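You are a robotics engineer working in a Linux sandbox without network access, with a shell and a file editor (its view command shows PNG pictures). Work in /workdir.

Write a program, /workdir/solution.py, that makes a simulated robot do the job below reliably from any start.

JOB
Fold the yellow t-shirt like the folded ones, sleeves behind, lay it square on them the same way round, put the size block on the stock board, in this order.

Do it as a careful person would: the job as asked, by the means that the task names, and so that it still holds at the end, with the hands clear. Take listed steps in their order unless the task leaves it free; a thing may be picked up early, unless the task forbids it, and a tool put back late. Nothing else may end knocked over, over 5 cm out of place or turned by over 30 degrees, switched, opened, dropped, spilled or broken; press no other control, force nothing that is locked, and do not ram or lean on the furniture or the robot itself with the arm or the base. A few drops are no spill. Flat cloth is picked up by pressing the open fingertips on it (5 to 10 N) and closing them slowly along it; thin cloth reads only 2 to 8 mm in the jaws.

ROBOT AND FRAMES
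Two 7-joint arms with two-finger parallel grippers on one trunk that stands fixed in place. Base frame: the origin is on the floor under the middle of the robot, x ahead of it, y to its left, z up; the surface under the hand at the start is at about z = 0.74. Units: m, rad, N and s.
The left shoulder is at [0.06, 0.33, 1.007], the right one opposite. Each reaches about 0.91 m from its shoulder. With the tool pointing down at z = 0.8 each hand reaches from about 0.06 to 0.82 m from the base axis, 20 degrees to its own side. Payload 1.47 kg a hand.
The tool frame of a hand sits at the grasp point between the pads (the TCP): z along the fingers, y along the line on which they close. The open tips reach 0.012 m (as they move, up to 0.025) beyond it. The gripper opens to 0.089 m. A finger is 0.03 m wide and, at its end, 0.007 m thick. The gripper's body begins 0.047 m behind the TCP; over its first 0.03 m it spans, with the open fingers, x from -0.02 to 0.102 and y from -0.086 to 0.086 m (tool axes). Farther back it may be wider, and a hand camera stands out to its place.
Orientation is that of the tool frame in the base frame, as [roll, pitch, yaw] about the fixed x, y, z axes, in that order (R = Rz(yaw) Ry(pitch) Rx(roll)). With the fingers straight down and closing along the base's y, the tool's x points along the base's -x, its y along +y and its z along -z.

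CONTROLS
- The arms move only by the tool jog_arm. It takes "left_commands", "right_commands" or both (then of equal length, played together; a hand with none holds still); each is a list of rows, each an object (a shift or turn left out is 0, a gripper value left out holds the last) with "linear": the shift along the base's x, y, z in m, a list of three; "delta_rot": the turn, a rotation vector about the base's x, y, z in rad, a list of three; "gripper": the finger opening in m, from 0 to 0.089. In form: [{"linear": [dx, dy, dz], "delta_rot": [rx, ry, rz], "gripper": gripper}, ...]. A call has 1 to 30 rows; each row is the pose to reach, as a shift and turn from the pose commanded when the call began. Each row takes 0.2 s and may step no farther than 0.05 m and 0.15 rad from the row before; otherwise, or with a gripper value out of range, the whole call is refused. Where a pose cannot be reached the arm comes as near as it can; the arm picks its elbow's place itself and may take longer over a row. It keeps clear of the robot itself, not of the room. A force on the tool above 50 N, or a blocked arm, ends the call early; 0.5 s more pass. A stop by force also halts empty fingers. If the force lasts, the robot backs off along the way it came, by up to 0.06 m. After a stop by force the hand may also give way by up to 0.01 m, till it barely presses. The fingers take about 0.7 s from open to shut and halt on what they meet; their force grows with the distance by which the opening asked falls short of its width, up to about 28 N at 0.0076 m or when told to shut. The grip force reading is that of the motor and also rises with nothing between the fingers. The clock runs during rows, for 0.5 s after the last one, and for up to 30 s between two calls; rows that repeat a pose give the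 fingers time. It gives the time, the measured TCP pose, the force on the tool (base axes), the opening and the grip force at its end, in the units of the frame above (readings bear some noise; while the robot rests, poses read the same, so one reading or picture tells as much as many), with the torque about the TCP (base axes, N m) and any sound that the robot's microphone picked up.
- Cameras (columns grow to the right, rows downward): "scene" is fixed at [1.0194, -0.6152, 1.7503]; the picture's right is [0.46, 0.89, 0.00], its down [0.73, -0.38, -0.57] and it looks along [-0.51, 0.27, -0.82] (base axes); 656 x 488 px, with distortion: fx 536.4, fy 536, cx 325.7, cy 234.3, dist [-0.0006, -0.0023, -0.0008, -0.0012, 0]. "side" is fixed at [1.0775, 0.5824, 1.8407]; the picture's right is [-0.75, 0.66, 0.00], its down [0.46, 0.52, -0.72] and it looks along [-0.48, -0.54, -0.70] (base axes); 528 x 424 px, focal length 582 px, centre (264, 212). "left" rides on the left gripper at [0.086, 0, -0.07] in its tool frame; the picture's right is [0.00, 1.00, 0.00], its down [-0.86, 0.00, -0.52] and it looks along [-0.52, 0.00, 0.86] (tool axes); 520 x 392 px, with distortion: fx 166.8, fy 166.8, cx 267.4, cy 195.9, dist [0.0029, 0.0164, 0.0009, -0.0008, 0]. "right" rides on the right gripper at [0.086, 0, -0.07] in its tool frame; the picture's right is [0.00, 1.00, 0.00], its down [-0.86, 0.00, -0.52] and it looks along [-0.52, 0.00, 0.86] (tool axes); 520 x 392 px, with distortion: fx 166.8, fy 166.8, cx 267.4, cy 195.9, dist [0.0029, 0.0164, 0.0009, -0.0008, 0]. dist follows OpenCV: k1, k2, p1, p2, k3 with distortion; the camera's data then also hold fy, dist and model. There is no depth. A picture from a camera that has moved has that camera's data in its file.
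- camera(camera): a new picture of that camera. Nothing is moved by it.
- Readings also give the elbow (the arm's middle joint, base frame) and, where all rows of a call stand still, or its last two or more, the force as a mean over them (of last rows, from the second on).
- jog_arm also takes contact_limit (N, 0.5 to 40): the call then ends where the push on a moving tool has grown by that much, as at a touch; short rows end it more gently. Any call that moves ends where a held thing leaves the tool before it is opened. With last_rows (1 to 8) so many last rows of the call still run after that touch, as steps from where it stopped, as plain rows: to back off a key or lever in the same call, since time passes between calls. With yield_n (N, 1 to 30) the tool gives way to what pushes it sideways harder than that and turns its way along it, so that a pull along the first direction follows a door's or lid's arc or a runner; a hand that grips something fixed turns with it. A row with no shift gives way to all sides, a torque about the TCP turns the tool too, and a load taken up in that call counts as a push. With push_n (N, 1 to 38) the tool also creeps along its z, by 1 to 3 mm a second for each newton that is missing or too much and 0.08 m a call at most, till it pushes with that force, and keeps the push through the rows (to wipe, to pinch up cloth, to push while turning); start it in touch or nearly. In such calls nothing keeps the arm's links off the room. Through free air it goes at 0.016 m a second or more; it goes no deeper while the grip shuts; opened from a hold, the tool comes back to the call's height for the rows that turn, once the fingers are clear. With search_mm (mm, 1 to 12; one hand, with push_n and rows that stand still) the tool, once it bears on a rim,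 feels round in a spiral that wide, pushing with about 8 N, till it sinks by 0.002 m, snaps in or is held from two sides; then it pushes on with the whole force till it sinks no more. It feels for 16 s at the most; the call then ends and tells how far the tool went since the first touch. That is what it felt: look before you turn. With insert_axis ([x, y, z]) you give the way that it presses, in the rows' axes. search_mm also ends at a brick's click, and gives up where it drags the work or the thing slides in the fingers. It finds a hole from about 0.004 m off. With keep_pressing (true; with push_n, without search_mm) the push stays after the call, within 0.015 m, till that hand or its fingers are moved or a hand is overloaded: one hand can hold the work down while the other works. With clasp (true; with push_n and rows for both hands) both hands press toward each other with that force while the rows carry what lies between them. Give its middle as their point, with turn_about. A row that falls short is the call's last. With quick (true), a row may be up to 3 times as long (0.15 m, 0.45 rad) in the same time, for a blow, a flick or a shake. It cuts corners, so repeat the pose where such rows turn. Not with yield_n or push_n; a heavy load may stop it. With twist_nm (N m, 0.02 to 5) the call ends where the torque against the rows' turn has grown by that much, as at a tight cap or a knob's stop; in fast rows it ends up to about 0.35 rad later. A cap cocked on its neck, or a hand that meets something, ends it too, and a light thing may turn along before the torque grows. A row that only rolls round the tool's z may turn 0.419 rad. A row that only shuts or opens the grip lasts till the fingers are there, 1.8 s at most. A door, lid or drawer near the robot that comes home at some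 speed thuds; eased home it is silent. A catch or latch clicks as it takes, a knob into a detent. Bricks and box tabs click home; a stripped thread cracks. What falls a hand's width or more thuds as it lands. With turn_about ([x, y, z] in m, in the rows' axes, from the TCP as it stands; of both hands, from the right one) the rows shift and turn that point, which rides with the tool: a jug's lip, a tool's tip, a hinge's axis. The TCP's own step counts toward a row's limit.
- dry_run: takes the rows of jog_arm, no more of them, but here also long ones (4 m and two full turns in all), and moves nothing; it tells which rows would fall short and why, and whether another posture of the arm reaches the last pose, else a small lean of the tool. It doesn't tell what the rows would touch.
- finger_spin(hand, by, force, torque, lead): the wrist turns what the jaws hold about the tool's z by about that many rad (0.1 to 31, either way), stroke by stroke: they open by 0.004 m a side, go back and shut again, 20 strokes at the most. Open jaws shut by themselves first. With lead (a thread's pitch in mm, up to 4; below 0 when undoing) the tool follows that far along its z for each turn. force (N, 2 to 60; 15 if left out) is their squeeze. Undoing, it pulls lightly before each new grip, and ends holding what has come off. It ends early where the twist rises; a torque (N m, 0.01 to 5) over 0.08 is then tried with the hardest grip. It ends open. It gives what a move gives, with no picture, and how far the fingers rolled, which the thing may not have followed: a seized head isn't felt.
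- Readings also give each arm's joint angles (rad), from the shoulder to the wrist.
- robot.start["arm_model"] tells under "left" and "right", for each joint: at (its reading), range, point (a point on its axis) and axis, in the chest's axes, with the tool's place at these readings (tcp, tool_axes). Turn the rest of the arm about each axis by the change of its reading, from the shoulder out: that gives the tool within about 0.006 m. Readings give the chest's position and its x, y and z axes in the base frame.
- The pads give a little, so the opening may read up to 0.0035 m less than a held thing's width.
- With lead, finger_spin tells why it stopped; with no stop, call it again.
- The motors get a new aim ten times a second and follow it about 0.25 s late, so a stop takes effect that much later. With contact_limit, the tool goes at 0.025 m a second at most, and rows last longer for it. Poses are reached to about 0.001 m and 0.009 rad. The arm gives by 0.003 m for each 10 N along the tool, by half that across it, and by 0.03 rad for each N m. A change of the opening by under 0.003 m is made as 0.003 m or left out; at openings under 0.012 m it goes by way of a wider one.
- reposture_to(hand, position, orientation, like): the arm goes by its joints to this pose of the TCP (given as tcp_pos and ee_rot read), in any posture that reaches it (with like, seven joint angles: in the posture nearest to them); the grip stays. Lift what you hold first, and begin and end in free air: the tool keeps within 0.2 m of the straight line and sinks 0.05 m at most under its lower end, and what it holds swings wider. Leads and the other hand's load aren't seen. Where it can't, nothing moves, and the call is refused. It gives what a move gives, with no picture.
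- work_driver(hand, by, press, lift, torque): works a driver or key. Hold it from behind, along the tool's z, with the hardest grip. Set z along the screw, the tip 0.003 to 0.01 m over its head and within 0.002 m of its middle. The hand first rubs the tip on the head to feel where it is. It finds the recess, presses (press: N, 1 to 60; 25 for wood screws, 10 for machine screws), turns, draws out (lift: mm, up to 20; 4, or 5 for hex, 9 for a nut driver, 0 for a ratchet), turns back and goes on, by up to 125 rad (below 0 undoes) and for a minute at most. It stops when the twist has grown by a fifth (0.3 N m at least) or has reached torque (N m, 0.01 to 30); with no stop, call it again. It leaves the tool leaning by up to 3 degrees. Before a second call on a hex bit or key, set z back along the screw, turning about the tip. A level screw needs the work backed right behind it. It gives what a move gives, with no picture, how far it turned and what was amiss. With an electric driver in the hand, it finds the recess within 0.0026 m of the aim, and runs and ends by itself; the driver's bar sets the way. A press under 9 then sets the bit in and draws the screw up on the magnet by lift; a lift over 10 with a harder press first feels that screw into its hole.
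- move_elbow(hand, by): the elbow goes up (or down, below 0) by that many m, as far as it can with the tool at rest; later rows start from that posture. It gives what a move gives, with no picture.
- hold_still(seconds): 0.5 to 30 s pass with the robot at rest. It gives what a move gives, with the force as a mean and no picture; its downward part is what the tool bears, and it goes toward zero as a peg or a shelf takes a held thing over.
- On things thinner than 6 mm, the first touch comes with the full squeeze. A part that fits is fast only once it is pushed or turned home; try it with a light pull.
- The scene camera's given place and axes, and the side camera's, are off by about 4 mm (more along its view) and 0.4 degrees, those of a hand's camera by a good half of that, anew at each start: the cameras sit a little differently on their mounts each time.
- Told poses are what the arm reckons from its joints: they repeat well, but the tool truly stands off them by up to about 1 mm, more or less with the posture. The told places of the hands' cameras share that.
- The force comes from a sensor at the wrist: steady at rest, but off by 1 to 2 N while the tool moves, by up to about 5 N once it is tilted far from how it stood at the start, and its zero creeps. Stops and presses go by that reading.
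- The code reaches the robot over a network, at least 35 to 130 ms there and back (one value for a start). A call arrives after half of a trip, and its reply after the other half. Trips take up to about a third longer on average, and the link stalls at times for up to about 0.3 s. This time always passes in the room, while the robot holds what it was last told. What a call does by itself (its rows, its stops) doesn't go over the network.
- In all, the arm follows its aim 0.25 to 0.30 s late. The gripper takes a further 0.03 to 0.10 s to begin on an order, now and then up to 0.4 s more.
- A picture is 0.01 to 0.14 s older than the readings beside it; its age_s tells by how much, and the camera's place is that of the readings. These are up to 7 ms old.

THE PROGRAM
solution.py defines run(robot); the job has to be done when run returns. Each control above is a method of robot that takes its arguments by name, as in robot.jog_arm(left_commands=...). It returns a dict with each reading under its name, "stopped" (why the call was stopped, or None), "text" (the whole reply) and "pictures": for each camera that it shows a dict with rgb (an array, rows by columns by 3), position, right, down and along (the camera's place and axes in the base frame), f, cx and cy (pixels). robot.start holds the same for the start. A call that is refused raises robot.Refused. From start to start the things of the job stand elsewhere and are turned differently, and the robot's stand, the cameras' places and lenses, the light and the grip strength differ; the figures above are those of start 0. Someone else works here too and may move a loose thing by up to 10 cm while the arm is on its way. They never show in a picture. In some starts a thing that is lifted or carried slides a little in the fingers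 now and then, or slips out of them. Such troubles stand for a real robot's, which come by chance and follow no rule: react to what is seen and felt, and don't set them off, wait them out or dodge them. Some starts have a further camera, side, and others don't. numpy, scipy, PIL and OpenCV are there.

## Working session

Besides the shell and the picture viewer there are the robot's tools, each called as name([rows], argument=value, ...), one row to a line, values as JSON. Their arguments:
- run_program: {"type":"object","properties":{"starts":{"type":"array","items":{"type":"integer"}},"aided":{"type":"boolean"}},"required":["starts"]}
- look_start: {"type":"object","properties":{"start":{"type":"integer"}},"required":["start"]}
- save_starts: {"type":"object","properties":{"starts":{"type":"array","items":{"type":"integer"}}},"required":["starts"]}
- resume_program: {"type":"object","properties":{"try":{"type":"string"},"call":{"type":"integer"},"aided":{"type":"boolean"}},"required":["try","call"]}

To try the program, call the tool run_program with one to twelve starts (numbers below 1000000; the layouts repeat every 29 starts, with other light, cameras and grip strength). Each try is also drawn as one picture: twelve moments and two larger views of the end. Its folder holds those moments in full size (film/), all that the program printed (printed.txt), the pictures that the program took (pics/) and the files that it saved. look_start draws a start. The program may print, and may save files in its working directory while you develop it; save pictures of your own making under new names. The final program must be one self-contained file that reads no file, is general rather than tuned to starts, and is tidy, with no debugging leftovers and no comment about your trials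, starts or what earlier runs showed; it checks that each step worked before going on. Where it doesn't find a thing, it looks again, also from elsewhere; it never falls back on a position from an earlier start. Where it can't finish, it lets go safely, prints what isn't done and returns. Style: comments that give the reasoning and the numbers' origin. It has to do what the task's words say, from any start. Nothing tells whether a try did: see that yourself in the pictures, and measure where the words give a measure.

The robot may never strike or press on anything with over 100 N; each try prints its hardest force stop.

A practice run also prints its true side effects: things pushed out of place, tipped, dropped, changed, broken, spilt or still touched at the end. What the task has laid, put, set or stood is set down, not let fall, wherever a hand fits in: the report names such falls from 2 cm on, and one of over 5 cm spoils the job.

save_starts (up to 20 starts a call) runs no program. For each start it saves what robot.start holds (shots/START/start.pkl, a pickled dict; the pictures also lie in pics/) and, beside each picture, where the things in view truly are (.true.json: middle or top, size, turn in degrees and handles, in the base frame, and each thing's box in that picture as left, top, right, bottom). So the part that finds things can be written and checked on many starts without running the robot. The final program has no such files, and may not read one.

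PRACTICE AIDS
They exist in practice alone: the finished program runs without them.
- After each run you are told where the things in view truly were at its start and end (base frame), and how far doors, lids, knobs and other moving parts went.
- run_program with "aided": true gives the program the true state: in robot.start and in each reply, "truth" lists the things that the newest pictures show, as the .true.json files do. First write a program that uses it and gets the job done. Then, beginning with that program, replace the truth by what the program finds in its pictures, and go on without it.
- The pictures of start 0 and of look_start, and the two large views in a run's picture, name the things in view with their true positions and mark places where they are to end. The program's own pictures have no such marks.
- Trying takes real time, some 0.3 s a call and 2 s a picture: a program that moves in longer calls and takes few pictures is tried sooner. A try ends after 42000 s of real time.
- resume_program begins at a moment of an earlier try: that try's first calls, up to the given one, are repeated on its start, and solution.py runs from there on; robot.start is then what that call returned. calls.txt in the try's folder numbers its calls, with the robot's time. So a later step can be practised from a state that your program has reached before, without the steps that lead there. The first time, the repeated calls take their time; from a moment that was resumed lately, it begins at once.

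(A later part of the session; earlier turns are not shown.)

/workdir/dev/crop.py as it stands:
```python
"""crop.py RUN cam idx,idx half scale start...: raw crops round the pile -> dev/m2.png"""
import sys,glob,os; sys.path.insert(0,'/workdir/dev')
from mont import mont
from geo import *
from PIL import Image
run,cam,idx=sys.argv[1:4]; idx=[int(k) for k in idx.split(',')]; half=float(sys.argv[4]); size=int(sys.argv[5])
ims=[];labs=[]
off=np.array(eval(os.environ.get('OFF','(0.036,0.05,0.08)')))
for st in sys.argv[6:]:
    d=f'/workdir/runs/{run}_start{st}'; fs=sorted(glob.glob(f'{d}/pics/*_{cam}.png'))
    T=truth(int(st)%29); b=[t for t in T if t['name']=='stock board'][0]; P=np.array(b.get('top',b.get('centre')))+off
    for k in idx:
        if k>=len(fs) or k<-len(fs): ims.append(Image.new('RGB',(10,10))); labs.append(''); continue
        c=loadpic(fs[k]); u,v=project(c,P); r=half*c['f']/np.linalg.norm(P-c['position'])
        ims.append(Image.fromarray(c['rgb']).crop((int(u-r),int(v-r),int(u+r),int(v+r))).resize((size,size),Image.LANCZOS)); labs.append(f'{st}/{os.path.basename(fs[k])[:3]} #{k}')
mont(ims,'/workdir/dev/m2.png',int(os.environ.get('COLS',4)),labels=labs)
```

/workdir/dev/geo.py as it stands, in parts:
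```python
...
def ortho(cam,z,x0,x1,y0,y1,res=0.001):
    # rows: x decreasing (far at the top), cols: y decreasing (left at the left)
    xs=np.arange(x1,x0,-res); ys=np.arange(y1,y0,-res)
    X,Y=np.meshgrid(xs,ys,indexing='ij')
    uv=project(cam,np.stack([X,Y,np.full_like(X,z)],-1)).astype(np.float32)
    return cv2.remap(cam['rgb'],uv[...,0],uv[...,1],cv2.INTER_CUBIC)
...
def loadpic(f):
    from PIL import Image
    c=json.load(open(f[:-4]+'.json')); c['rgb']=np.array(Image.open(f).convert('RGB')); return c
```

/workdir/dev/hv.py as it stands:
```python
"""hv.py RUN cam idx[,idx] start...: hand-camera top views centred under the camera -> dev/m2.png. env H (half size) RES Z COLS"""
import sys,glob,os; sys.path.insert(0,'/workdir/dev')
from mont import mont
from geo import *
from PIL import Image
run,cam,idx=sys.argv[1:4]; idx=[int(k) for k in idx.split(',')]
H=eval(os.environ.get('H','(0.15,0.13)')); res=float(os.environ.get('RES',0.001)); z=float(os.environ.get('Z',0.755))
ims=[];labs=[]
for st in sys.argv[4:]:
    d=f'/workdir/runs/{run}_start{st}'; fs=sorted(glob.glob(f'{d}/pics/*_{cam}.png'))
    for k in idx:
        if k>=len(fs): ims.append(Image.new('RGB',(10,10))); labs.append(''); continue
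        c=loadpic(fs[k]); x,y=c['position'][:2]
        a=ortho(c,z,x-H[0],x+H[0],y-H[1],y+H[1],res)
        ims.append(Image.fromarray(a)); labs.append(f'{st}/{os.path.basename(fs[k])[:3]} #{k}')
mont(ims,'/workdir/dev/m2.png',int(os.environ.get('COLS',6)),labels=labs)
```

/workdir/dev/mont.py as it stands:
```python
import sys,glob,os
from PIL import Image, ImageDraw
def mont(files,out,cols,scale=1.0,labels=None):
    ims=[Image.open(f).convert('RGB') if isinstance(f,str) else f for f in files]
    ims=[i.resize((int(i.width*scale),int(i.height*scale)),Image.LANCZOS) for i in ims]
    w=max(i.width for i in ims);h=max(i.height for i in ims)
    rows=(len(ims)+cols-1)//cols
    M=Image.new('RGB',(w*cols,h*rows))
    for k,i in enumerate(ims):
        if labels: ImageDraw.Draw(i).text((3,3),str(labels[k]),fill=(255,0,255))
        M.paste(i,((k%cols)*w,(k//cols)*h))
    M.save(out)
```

View /workdir/dev/m2.png

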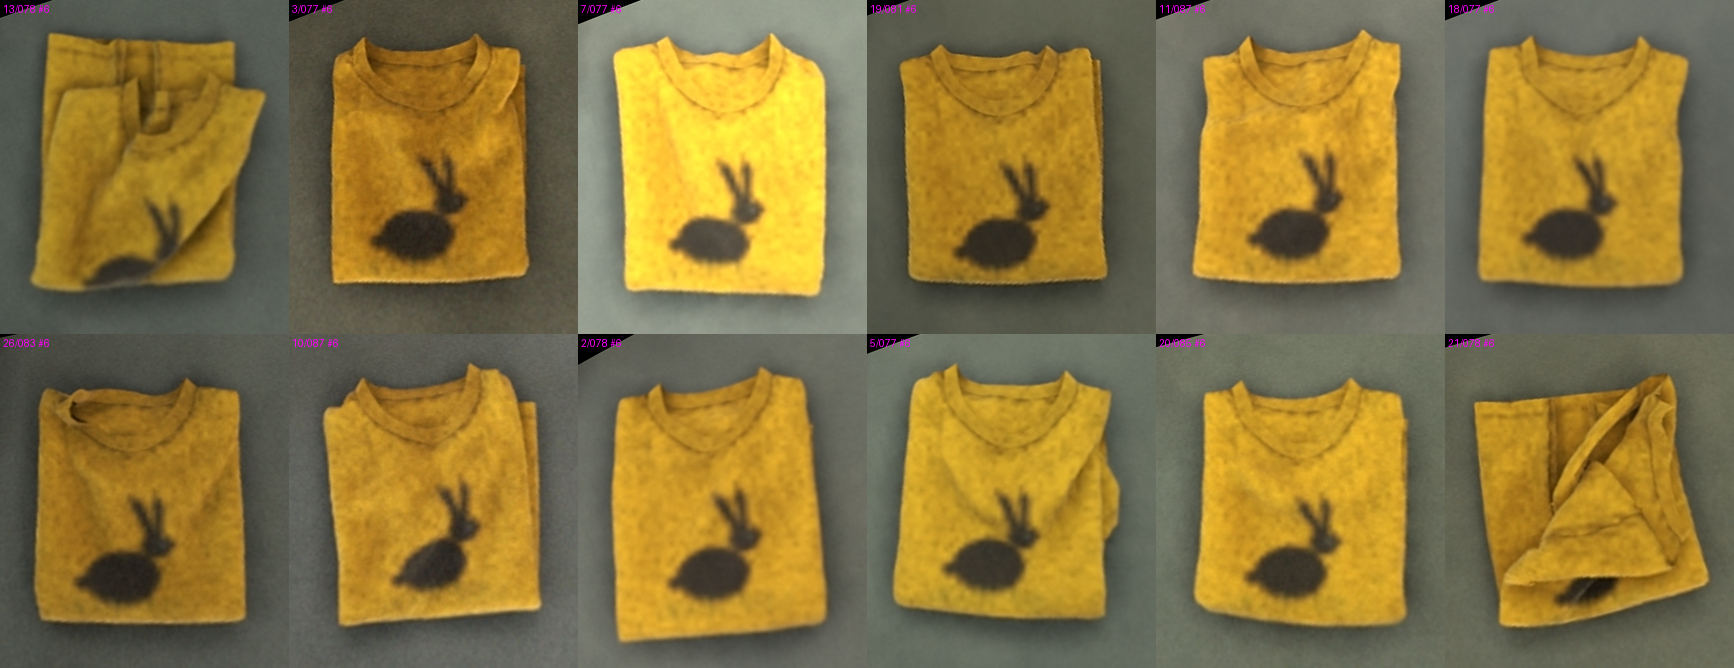

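View /workdir/runs/008_start19/film.png

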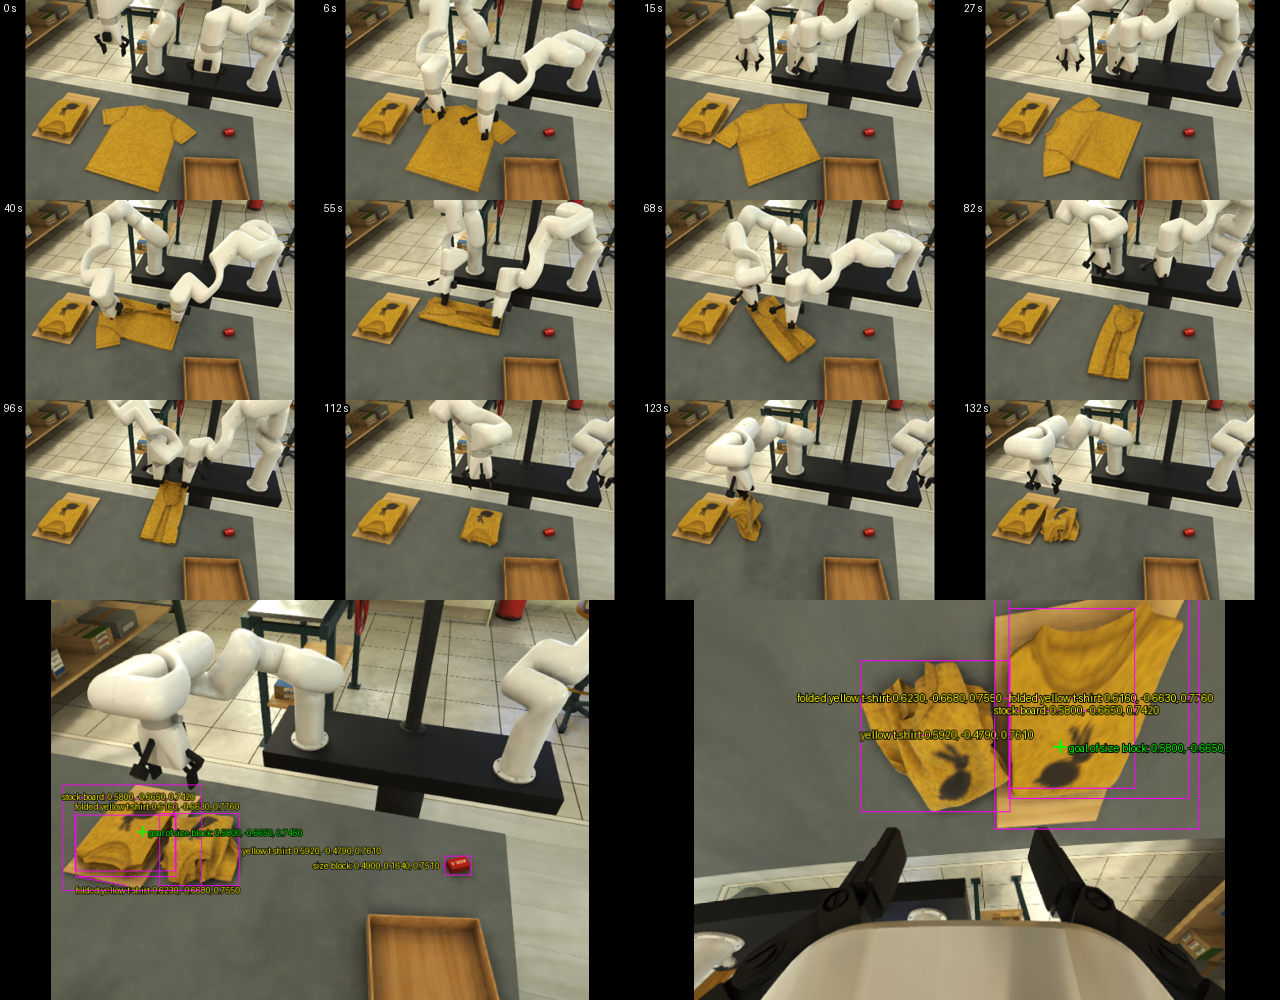

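```bash
cd /workdir; cat > /tmp/sh.py <<'E'
import sys,glob,os,re; sys.path.insert(0,'/workdir/dev')
from mont import mont
from geo import *
from PIL import Image
ims=[];labs=[]
for st in [13,19,10,21,7,18]:
    d=f'/workdir/runs/008_start{st}'
    L=[l for l in open(d+'/log.txt') if 'pinched' in l][2]
    tips=[eval(x) for x in re.findall(r' [lr] (\[[^\]]*\])',L)]
    cx=(tips[0][0]+tips[1][0])/2; cy=(tips[0][1]+tips[1][1])/2
    for cam,k in (('scene',11 if st not in () else 12),('left',3),('right',4)):
        c=loadpic(sorted(glob.glob(f'{d}/pics/*_{cam}.png'))[k]); res=0.0006
        B=(cx-0.07,cx+0.08,cy-0.13,cy+0.13); a=ortho(c,0.746,*B,res).copy()
        for t in tips:
            u,v=int((B[3]-t[1])/res),int((B[1]-t[0])/res); cv2.line(a,(u-25,v),(u+25,v),(255,0,0),1)
        ims.append(Image.fromarray(a)); labs.append(f'{st} {cam} '+' '.join(re.findall(r'w0\.\d+',L)))
mont(ims,'/workdir/dev/m2.png',3,labels=labs)
E
python3 /tmp/sh.py
```

```text
(no output)
```

View /workdir/dev/m2.png

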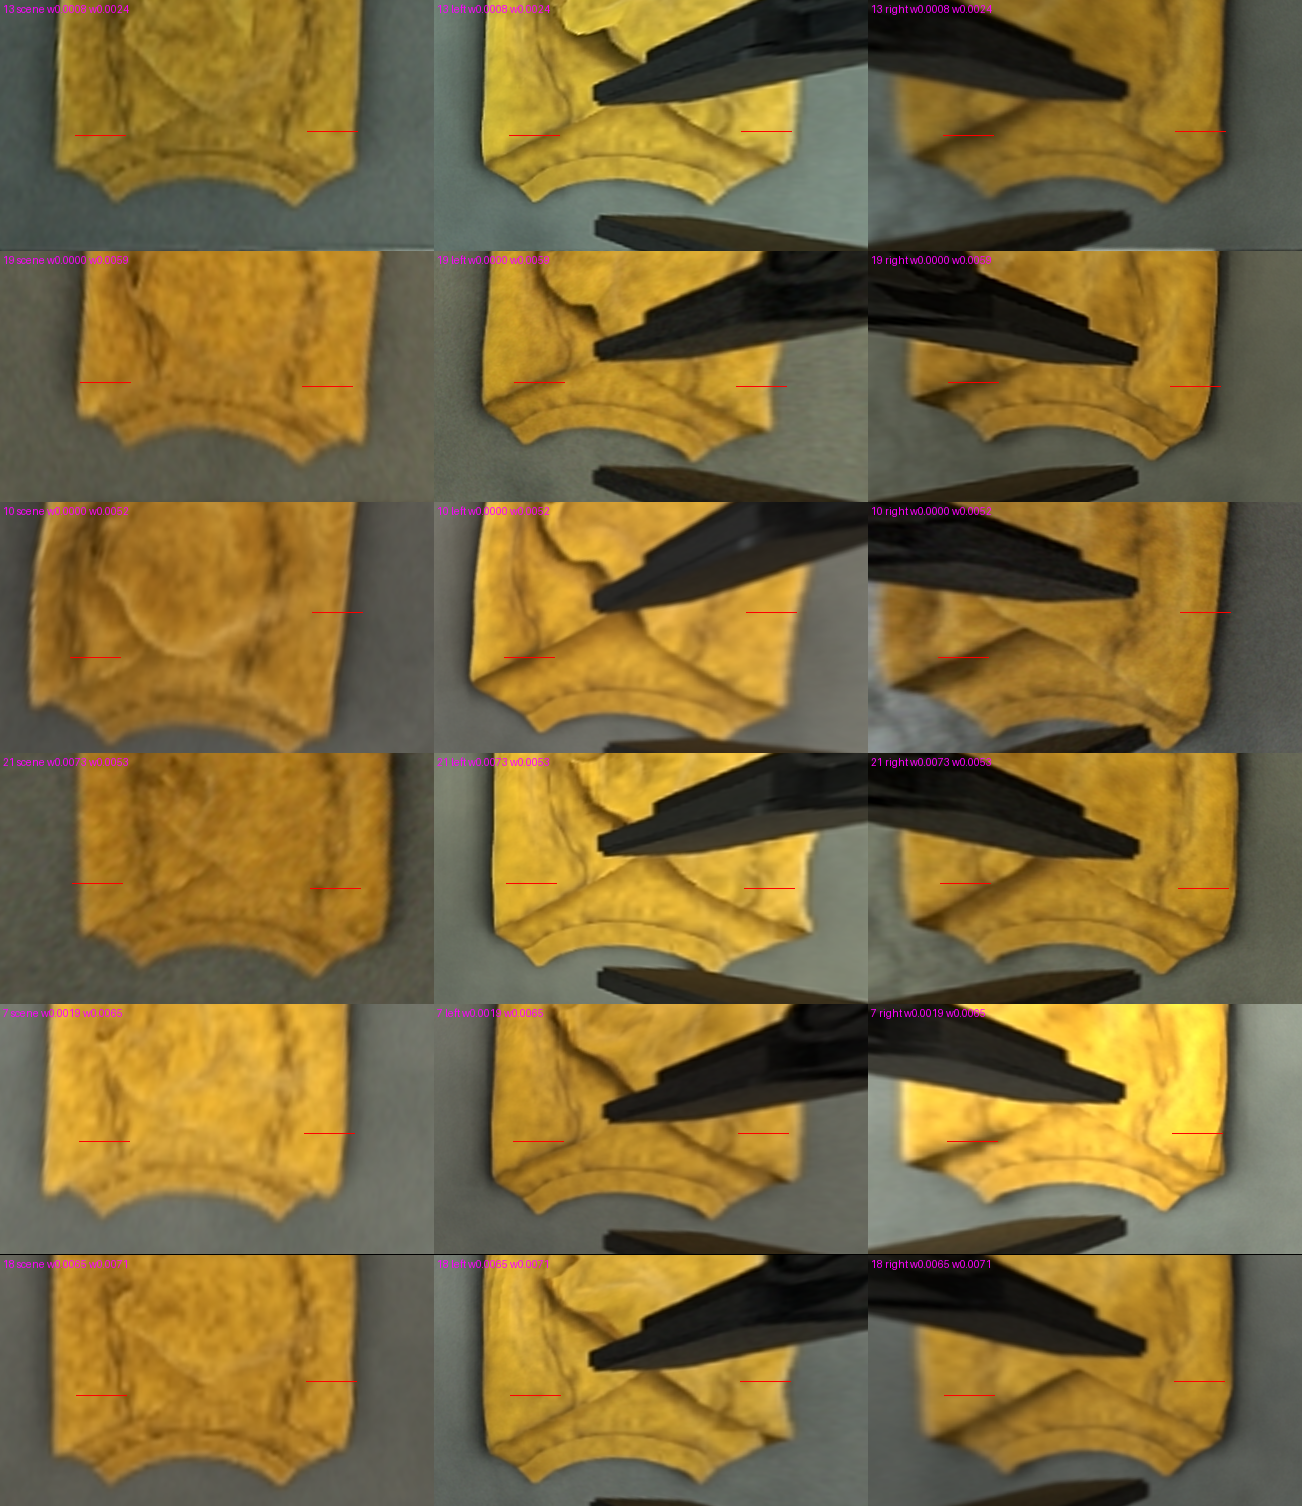

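```bash
cd /workdir; for s in 5 20 26 21; do echo "== $s"; grep -E "spot|block " runs/008_start$s/log.txt | grep -v -E "raise|GiveUp" | cut -c1-200 | sed -e 's/l \[0.3[0-9]*,0.36[0-9],0.96[0-9]*\] F\[0, 0, 0\] w0.0[0-9]* //'; done; python3 - <<'E'
import sys,glob; sys.path.insert(0,'/workdir/dev')
from mont import mont
f=sorted(glob.glob('/workdir/runs/008_start5/pics/*.png')); f=[x for x in f if int(x.split('/')[-1][:3])>93]
print([x.split('/')[-1] for x in f])
mont(f[:8],'/workdir/dev/m2.png',4,0.7,labels=[x.split('/')[-1] for x in f])
E
```

```text
== 5
[82 130s] spot F(0.514,-0.733,7.4) 0.043 [-0.155,-0.027]
[86 136s] block [0.544,0.138,0.74] [51.414,31.722] 87.614 [[0.005,20.0],[0.007,20.0]]
[91 143s] block gripped r [0.544,0.137,0.749] F[0, 0, 0] w0.0300
[93 150s] block set r [0.514,-0.733,0.753] F[0, 0, 1] w0.0300
[98 156s] block [0.514,-0.732,0.74] [53.245,31.904] 7.431 [[-0.04,20.0],[-0.038,20.0]]
[103 164s] block gripped r [0.514,-0.732,0.751] F[-1, 2, 7] w0.0300
[105 169s] block set r [0.515,-0.733,0.751] F[1, 0, 0] w0.0300
== 20
[88 140s] spot F(0.456,-0.717,-7.9) 0.043 [-0.155,-0.004]
[92 145s] block [0.475,0.066,0.74] [50.49,30.933] 68.629 [[0.005,20.0],[0.007,20.0]]
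[97 151s] block gripped r [0.475,0.066,0.749] F[0, 0, 0] w0.0300
[99 158s] block set r [0.457,-0.717,0.755] F[0, 0, 0] w0.0300
== 26
[88 134s] spot F(0.460,-0.779,1.0) 0.044 [-0.156,-0.015]
[92 140s] block [0.508,0.046,0.74] [31.416,50.677] 3.366 [[-0.002,20.0],[0.005,20.0]]
[97 147s] block gripped r [0.508,0.045,0.749] F[0, 0, -1] w0.0499
[99 153s] block set r [0.46,-0.779,0.75] F[0, 0, 2] w0.0499
== 21
[82 130s] spot F(0.507,-0.618,1.4) 0.044 [-0.156,-0.001]
[86 135s] block [0.564,0.21,0.74] [31.719,51.61] 7.595 [[-0.038,20.0],[-0.012,20.0]]
[91 142s] block gripped r [0.564,0.21,0.749] F[0, 0, 0] w0.0500
[93 148s] block set r [0.507,-0.618,0.754] F[0, 0, 1] w0.0500
['094_right.png', '096_scene.png', '098_right.png', '101_right.png', '110_scene.png', '112_right.png', '114_right.png', '124_scene.png', '126_left.png', '128_left.png']
```

View /workdir/dev/m2.png

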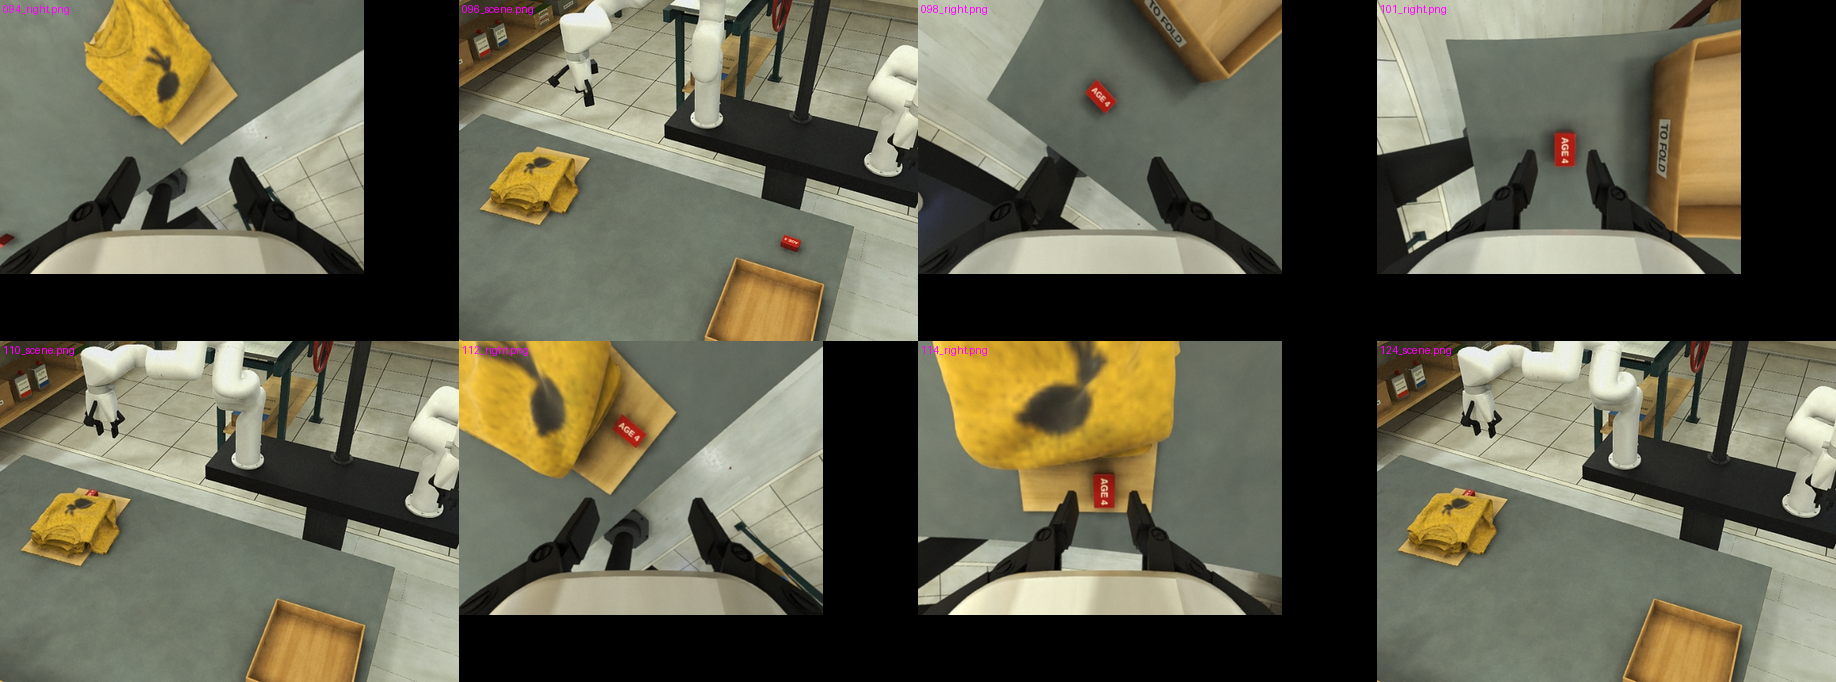

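```bash
cd /workdir
cat dev/fake.py
```

```text
"""Stand-in for the robot with a crude cloth (points that slide and mirror) and flat-colour pictures: catches logic errors before a slow try."""
import sys,os,numpy as np,importlib.util,cv2
sys.path.insert(0,'/workdir/dev')
from geo import *; from kin import *
from PIL import Image
HALF=[(0,.167),(.272,.167),(.252,.207),(.343,.26),(.452,.055),(.434,0)]
POLY=np.array(HALF+[(u,-v) for u,v in HALF[-2::-1]])
def rect(c,size,yaw):
    a=np.radians(yaw); u=np.array([np.cos(a),np.sin(a)]); v=np.array([-u[1],u[0]])
    return np.array([np.array(c[:2])+su*u*size[0]/2+sv*v*size[1]/2 for su,sv in((1,1),(1,-1),(-1,-1),(-1,1))])
def rigid(A,B):
    A,B=np.array(A),np.array(B); a=0
    if len(A)>1: d,e=A[1]-A[0],B[1]-B[0]; a=np.arctan2(e[1],e[0])-np.arctan2(d[1],d[0])
    return a,A.mean(0),B.mean(0)
def apply(P,a,c0,c1): return (P-c0)@np.array([[np.cos(a),np.sin(a)],[-np.sin(a),np.cos(a)]])+c1
class Fake:
    class Refused(Exception): pass
    def __init__(s,i):
        s.start=load(i); T=s.start['truth']=truth(i); s.S=dict(s.start); s.t=0; s.n=0; s.i=i
        s.arm={h:Arm(s.start,h) for h in('left','right')}; s.q={h:s.arm[h].q0.copy() for h in s.arm}
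        s.P={h:(np.array(s.S[h+'_tcp_pos']),Rot.from_euler('xyz',s.S[h+'_ee_rot']).as_matrix()) for h in s.arm}
        g=lambda n:[t for t in T if t['name']==n]
        t=g('yellow t-shirt')[0]; c=np.array(t['own_corners'])[:,:2]; o=(c[0]+c[1])/2; u=np.array(t['neck'][:2])-o; u/=np.linalg.norm(u)
        m=cv2.fillPoly(np.zeros((300,300),np.uint8),[np.round(POLY/0.002+(5,150)).astype(np.int32)],1); r,cc=np.nonzero(m)
        s.C=o+np.outer((cc-5)*0.002,u)+np.outer((r-150)*0.002,[-u[1],u[0]]); s.held={}
        bd=g('stock board')[0]; bc=np.array(bd.get('top',bd.get('centre'))[:2]); a=np.radians(bd['yaw']+90)
        s.edge=round(bc[0]-0.24,2); s.board=rect(bc,(0.21,0.33),bd['yaw']); s.pc=bc+0.036*np.array([np.cos(a),np.sin(a)]); s.pile=rect(s.pc,(0.189,0.229),bd['yaw']+1)
        b=g('size block')[0]; s.block=rect(b['centre'],(0.05,0.03),b['yaw']); s.bz=0.762; s.hasblock=None
        b=g('plywood shirt bin'); s.bin=rect(b[0]['centre'],(0.236,0.25),b[0]['yaw']) if b else None
    def rep(s):
        s.S=dict(s.S); s.S['clock']=s.t; s.S['pictures']={}; s.S['stopped']=None; s.S['text']=''; s.n+=1
        for h,(p,R) in s.P.items(): s.S[h+'_tcp_pos']=list(p); s.S[h+'_ee_rot']=list(Rot.from_matrix(R).as_euler('xyz')); s.S[h+'_joint angles']=list(s.q[h])
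        return s.S
    def tip(s,h): return s.P[h][0]+0.025*s.P[h][1][:,2]
    def jog_arm(s,left_commands=None,right_commands=None,**kw):
        if left_commands and right_commands: assert len(left_commands)==len(right_commands)
        t0={h:s.tip(h) for h in s.P}; R0s={h:s.P[h][1] for h in s.P}; top={}; g={}; tips={}
        for h,rows in(('left',left_commands),('right',right_commands)):
            if not rows: continue
            assert len(rows)<=30; p0,R0=s.P[h]; pl,Rl=p0,R0; worst=0; top[h]=0; tips[h]=[]
            for r in rows:
                p=p0+r.get('linear',[0,0,0]); R=Rot.from_rotvec(r.get('delta_rot',[0,0,0])).as_matrix()@R0
                k=3 if kw.get('quick') else 1
                assert np.linalg.norm(p-pl)<=0.05001*k,('step',h,np.linalg.norm(p-pl)); assert Rot.from_matrix(R@Rl.T).magnitude()<=0.1501*k,('turn',h)
                if 'gripper' in r: assert 0<=r['gripper']<=0.089; g[h]=r['gripper']
                s.q[h],e=s.arm[h].ik(p,R,s.q[h],60)
                if e>0.002:
                    az=np.arctan2(p[1]-s.arm[h].pt[0][1],p[0]-0.06)*s.arm[h].ax[0][2]
                    for j7 in (-2,0,2):
                        q2,e2=s.arm[h].ik(p,R,np.array([az,0.6,0,1.5,0,0.9,j7]),100)
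                        if e2<e: s.q[h],e=q2,e2
                if e>worst: worst=e;wp=p
                pl,Rl=p,R; top[h]=max(top[h],p[2]+0.025*R[2,2]); tips[h].append((p,R))
            if worst>0.002: print('   FAKE: call',s.n+1,'short',h,round(worst,3),np.round(wp,3),np.round(s.q[h],2))
            s.P[h]=(p,R); n=len(rows)
        d=min(np.linalg.norm(a[0]-k*a[1][:,2]-b[0]+l*b[1][:,2]) for j in range(n) for a,b in [[tips[h][j] if h in tips else s.P[h] for h in s.P]] for k in(0,0.1,0.2) for l in(0,0.1,0.2))
        if d<0.13: print('   FAKE: call',s.n+1,'hands',round(d,3),'apart')
        H=[h for h in g if h in s.held and g[h]<0.005]
        if H:
            A=[t0[h][:2] for h in H]; B=[s.tip(h)[:2] for h in H]
            if len(H)==2 and max(top[h]-max(t0[h][2],s.tip(h)[2]) for h in H)>0.02:
                M=[(s.C[s.held[h]]+s.tip(h)[:2])/2 for h in H]; e=M[1]-M[0]; nrm=np.array([-e[1],e[0]])/np.linalg.norm(e)
                if nrm@(A[0]+A[1]-2*M[0])<0: nrm=-nrm
                dd=np.maximum((s.C-M[0])@nrm,0); s.C=s.C-2*np.outer(dd,nrm)
            else:
                a,c0,c1=rigid(A,B)
                if len(H)==1: Rr=s.P[H[0]][1][:,1]; Rq=R0s[H[0]][:,1]; a=np.arctan2(Rr[1],Rr[0])-np.arctan2(Rq[1],Rq[0])
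                s.C=apply(s.C,a,c0,c1)
        elif s.hasblock in g and g[s.hasblock]<0.03:
            h=s.hasblock; Rr=s.P[h][1][:,1]; Rq=R0s[h][:,1]; s.block=apply(s.block,np.arctan2(Rr[1],Rr[0])-np.arctan2(Rq[1],Rq[0]),t0[h][:2],s.tip(h)[:2]); s.bz+=s.tip(h)[2]-t0[h][2]
        elif 'push_n' in kw and min(g.values())>0.01 and len(g)==2: s.C=apply(s.C,*rigid([t0[h][:2] for h in g],[s.tip(h)[:2] for h in g]))
        for h in g:
            if g[h]>=0.005: s.held.pop(h,None)
            elif 'push_n' in kw:
                dd=np.linalg.norm(s.C-s.tip(h)[:2],axis=1)
                if dd.min()<0.004: s.held[h]=dd.argmin()
                else: print('   FAKE: pinch missed',h,dd.min())
            if g[h]>=0.03 and s.hasblock==h: s.hasblock=None; print('   FAKE: block left at',s.block.mean(0).round(3),round(s.bz,3))
            elif g[h]<0.03 and np.linalg.norm(s.block.mean(0)-s.tip(h)[:2])<0.015 and s.tip(h)[2]<s.bz: s.hasblock=h
            s.S[h+'_width']=0.029 if s.hasblock==h else max(g[h],0.003 if h in s.held else 0)
        s.t+=0.2*n+0.65; return s.rep()
    def camera(s,camera):
        s.t+=0.15; r=s.rep(); c=dict(s.start['pictures'][camera])
        if camera in s.P:
            p,R=s.P[camera]; c.update(position=p+R@[0.086,0,-0.07],right=R@[0,1,0],down=R@[-0.857,0,-0.515],along=R@[-0.515,0,0.857])
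        c.pop('dist',None); hh,ww=c['rgb'].shape[:2]; X,Y=np.meshgrid(np.arange(ww),np.arange(hh))
        ray=np.array(c['along'])+np.multiply.outer((X-c['cx'])/c['f'],c['right'])+np.multiply.outer((Y-c['cy'])/c.get('fy',c['f']),c['down'])
        im=np.zeros((hh,ww,3),np.uint8); im[:]=(205,203,195)
        def draw(z,col,poly=None,pts=None):
            m=np.zeros((1000,1000),np.uint8); f=lambda P:np.round((P-(0,-1.2))/0.002).astype(np.int32)
            if poly is not None: cv2.fillPoly(m,[f(poly)],1)
            else: k=f(pts); m[k[:,1],k[:,0]]=1; m=cv2.morphologyEx(m,cv2.MORPH_CLOSE,np.ones((3,3)))
            t=(z-c['position'][2])/np.minimum(ray[...,2],-1e-3); W=((np.array(c['position'])[:2]+t[...,None]*ray[...,:2]-(0,-1.2))/0.002).astype(np.float32)
            im[cv2.remap(m,W[...,0],W[...,1],cv2.INTER_NEAREST)>0]=col
        draw(0.74,(100,102,92),np.array([(s.edge,-1.1),(s.edge,0.4),(1.2,0.4),(1.2,-1.1)])); draw(0.745,(210,165,98),s.board)
        if s.bin is not None: draw(0.77,(165,110,58),s.bin)
        on=np.linalg.norm(s.C.mean(0)-s.pc)<0.08
        draw(0.784,(205,150,42),s.pile); draw(0.795 if on else 0.745,(205,150,42),pts=s.C); draw(s.bz,(170,35,25),s.block)
        c['rgb']=im; r['pictures']={camera:c}
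        if os.environ.get('SAVE'): Image.fromarray(im).save(f'{s.n:03d}_{camera}.png')
        return r
if __name__=='__main__':
    for i in sys.argv[1:]:
        d=f'/tmp/fake/{i}'; os.system(f'rm -rf {d}; mkdir -p {d}'); os.chdir(d)
        sp=importlib.util.spec_from_file_location('sol','/workdir/solution.py'); m=importlib.util.module_from_spec(sp); sp.loader.exec_module(m)
        print('== start',i); F=Fake(int(i)); m.run(F); print('   sim time',round(F.t),'calls',F.n,'cloth-pile',((F.C.max(0)+F.C.min(0))/2-s.pc).round(3) if 0 else ((F.C.max(0)+F.C.min(0))/2-F.pc).round(3))
```

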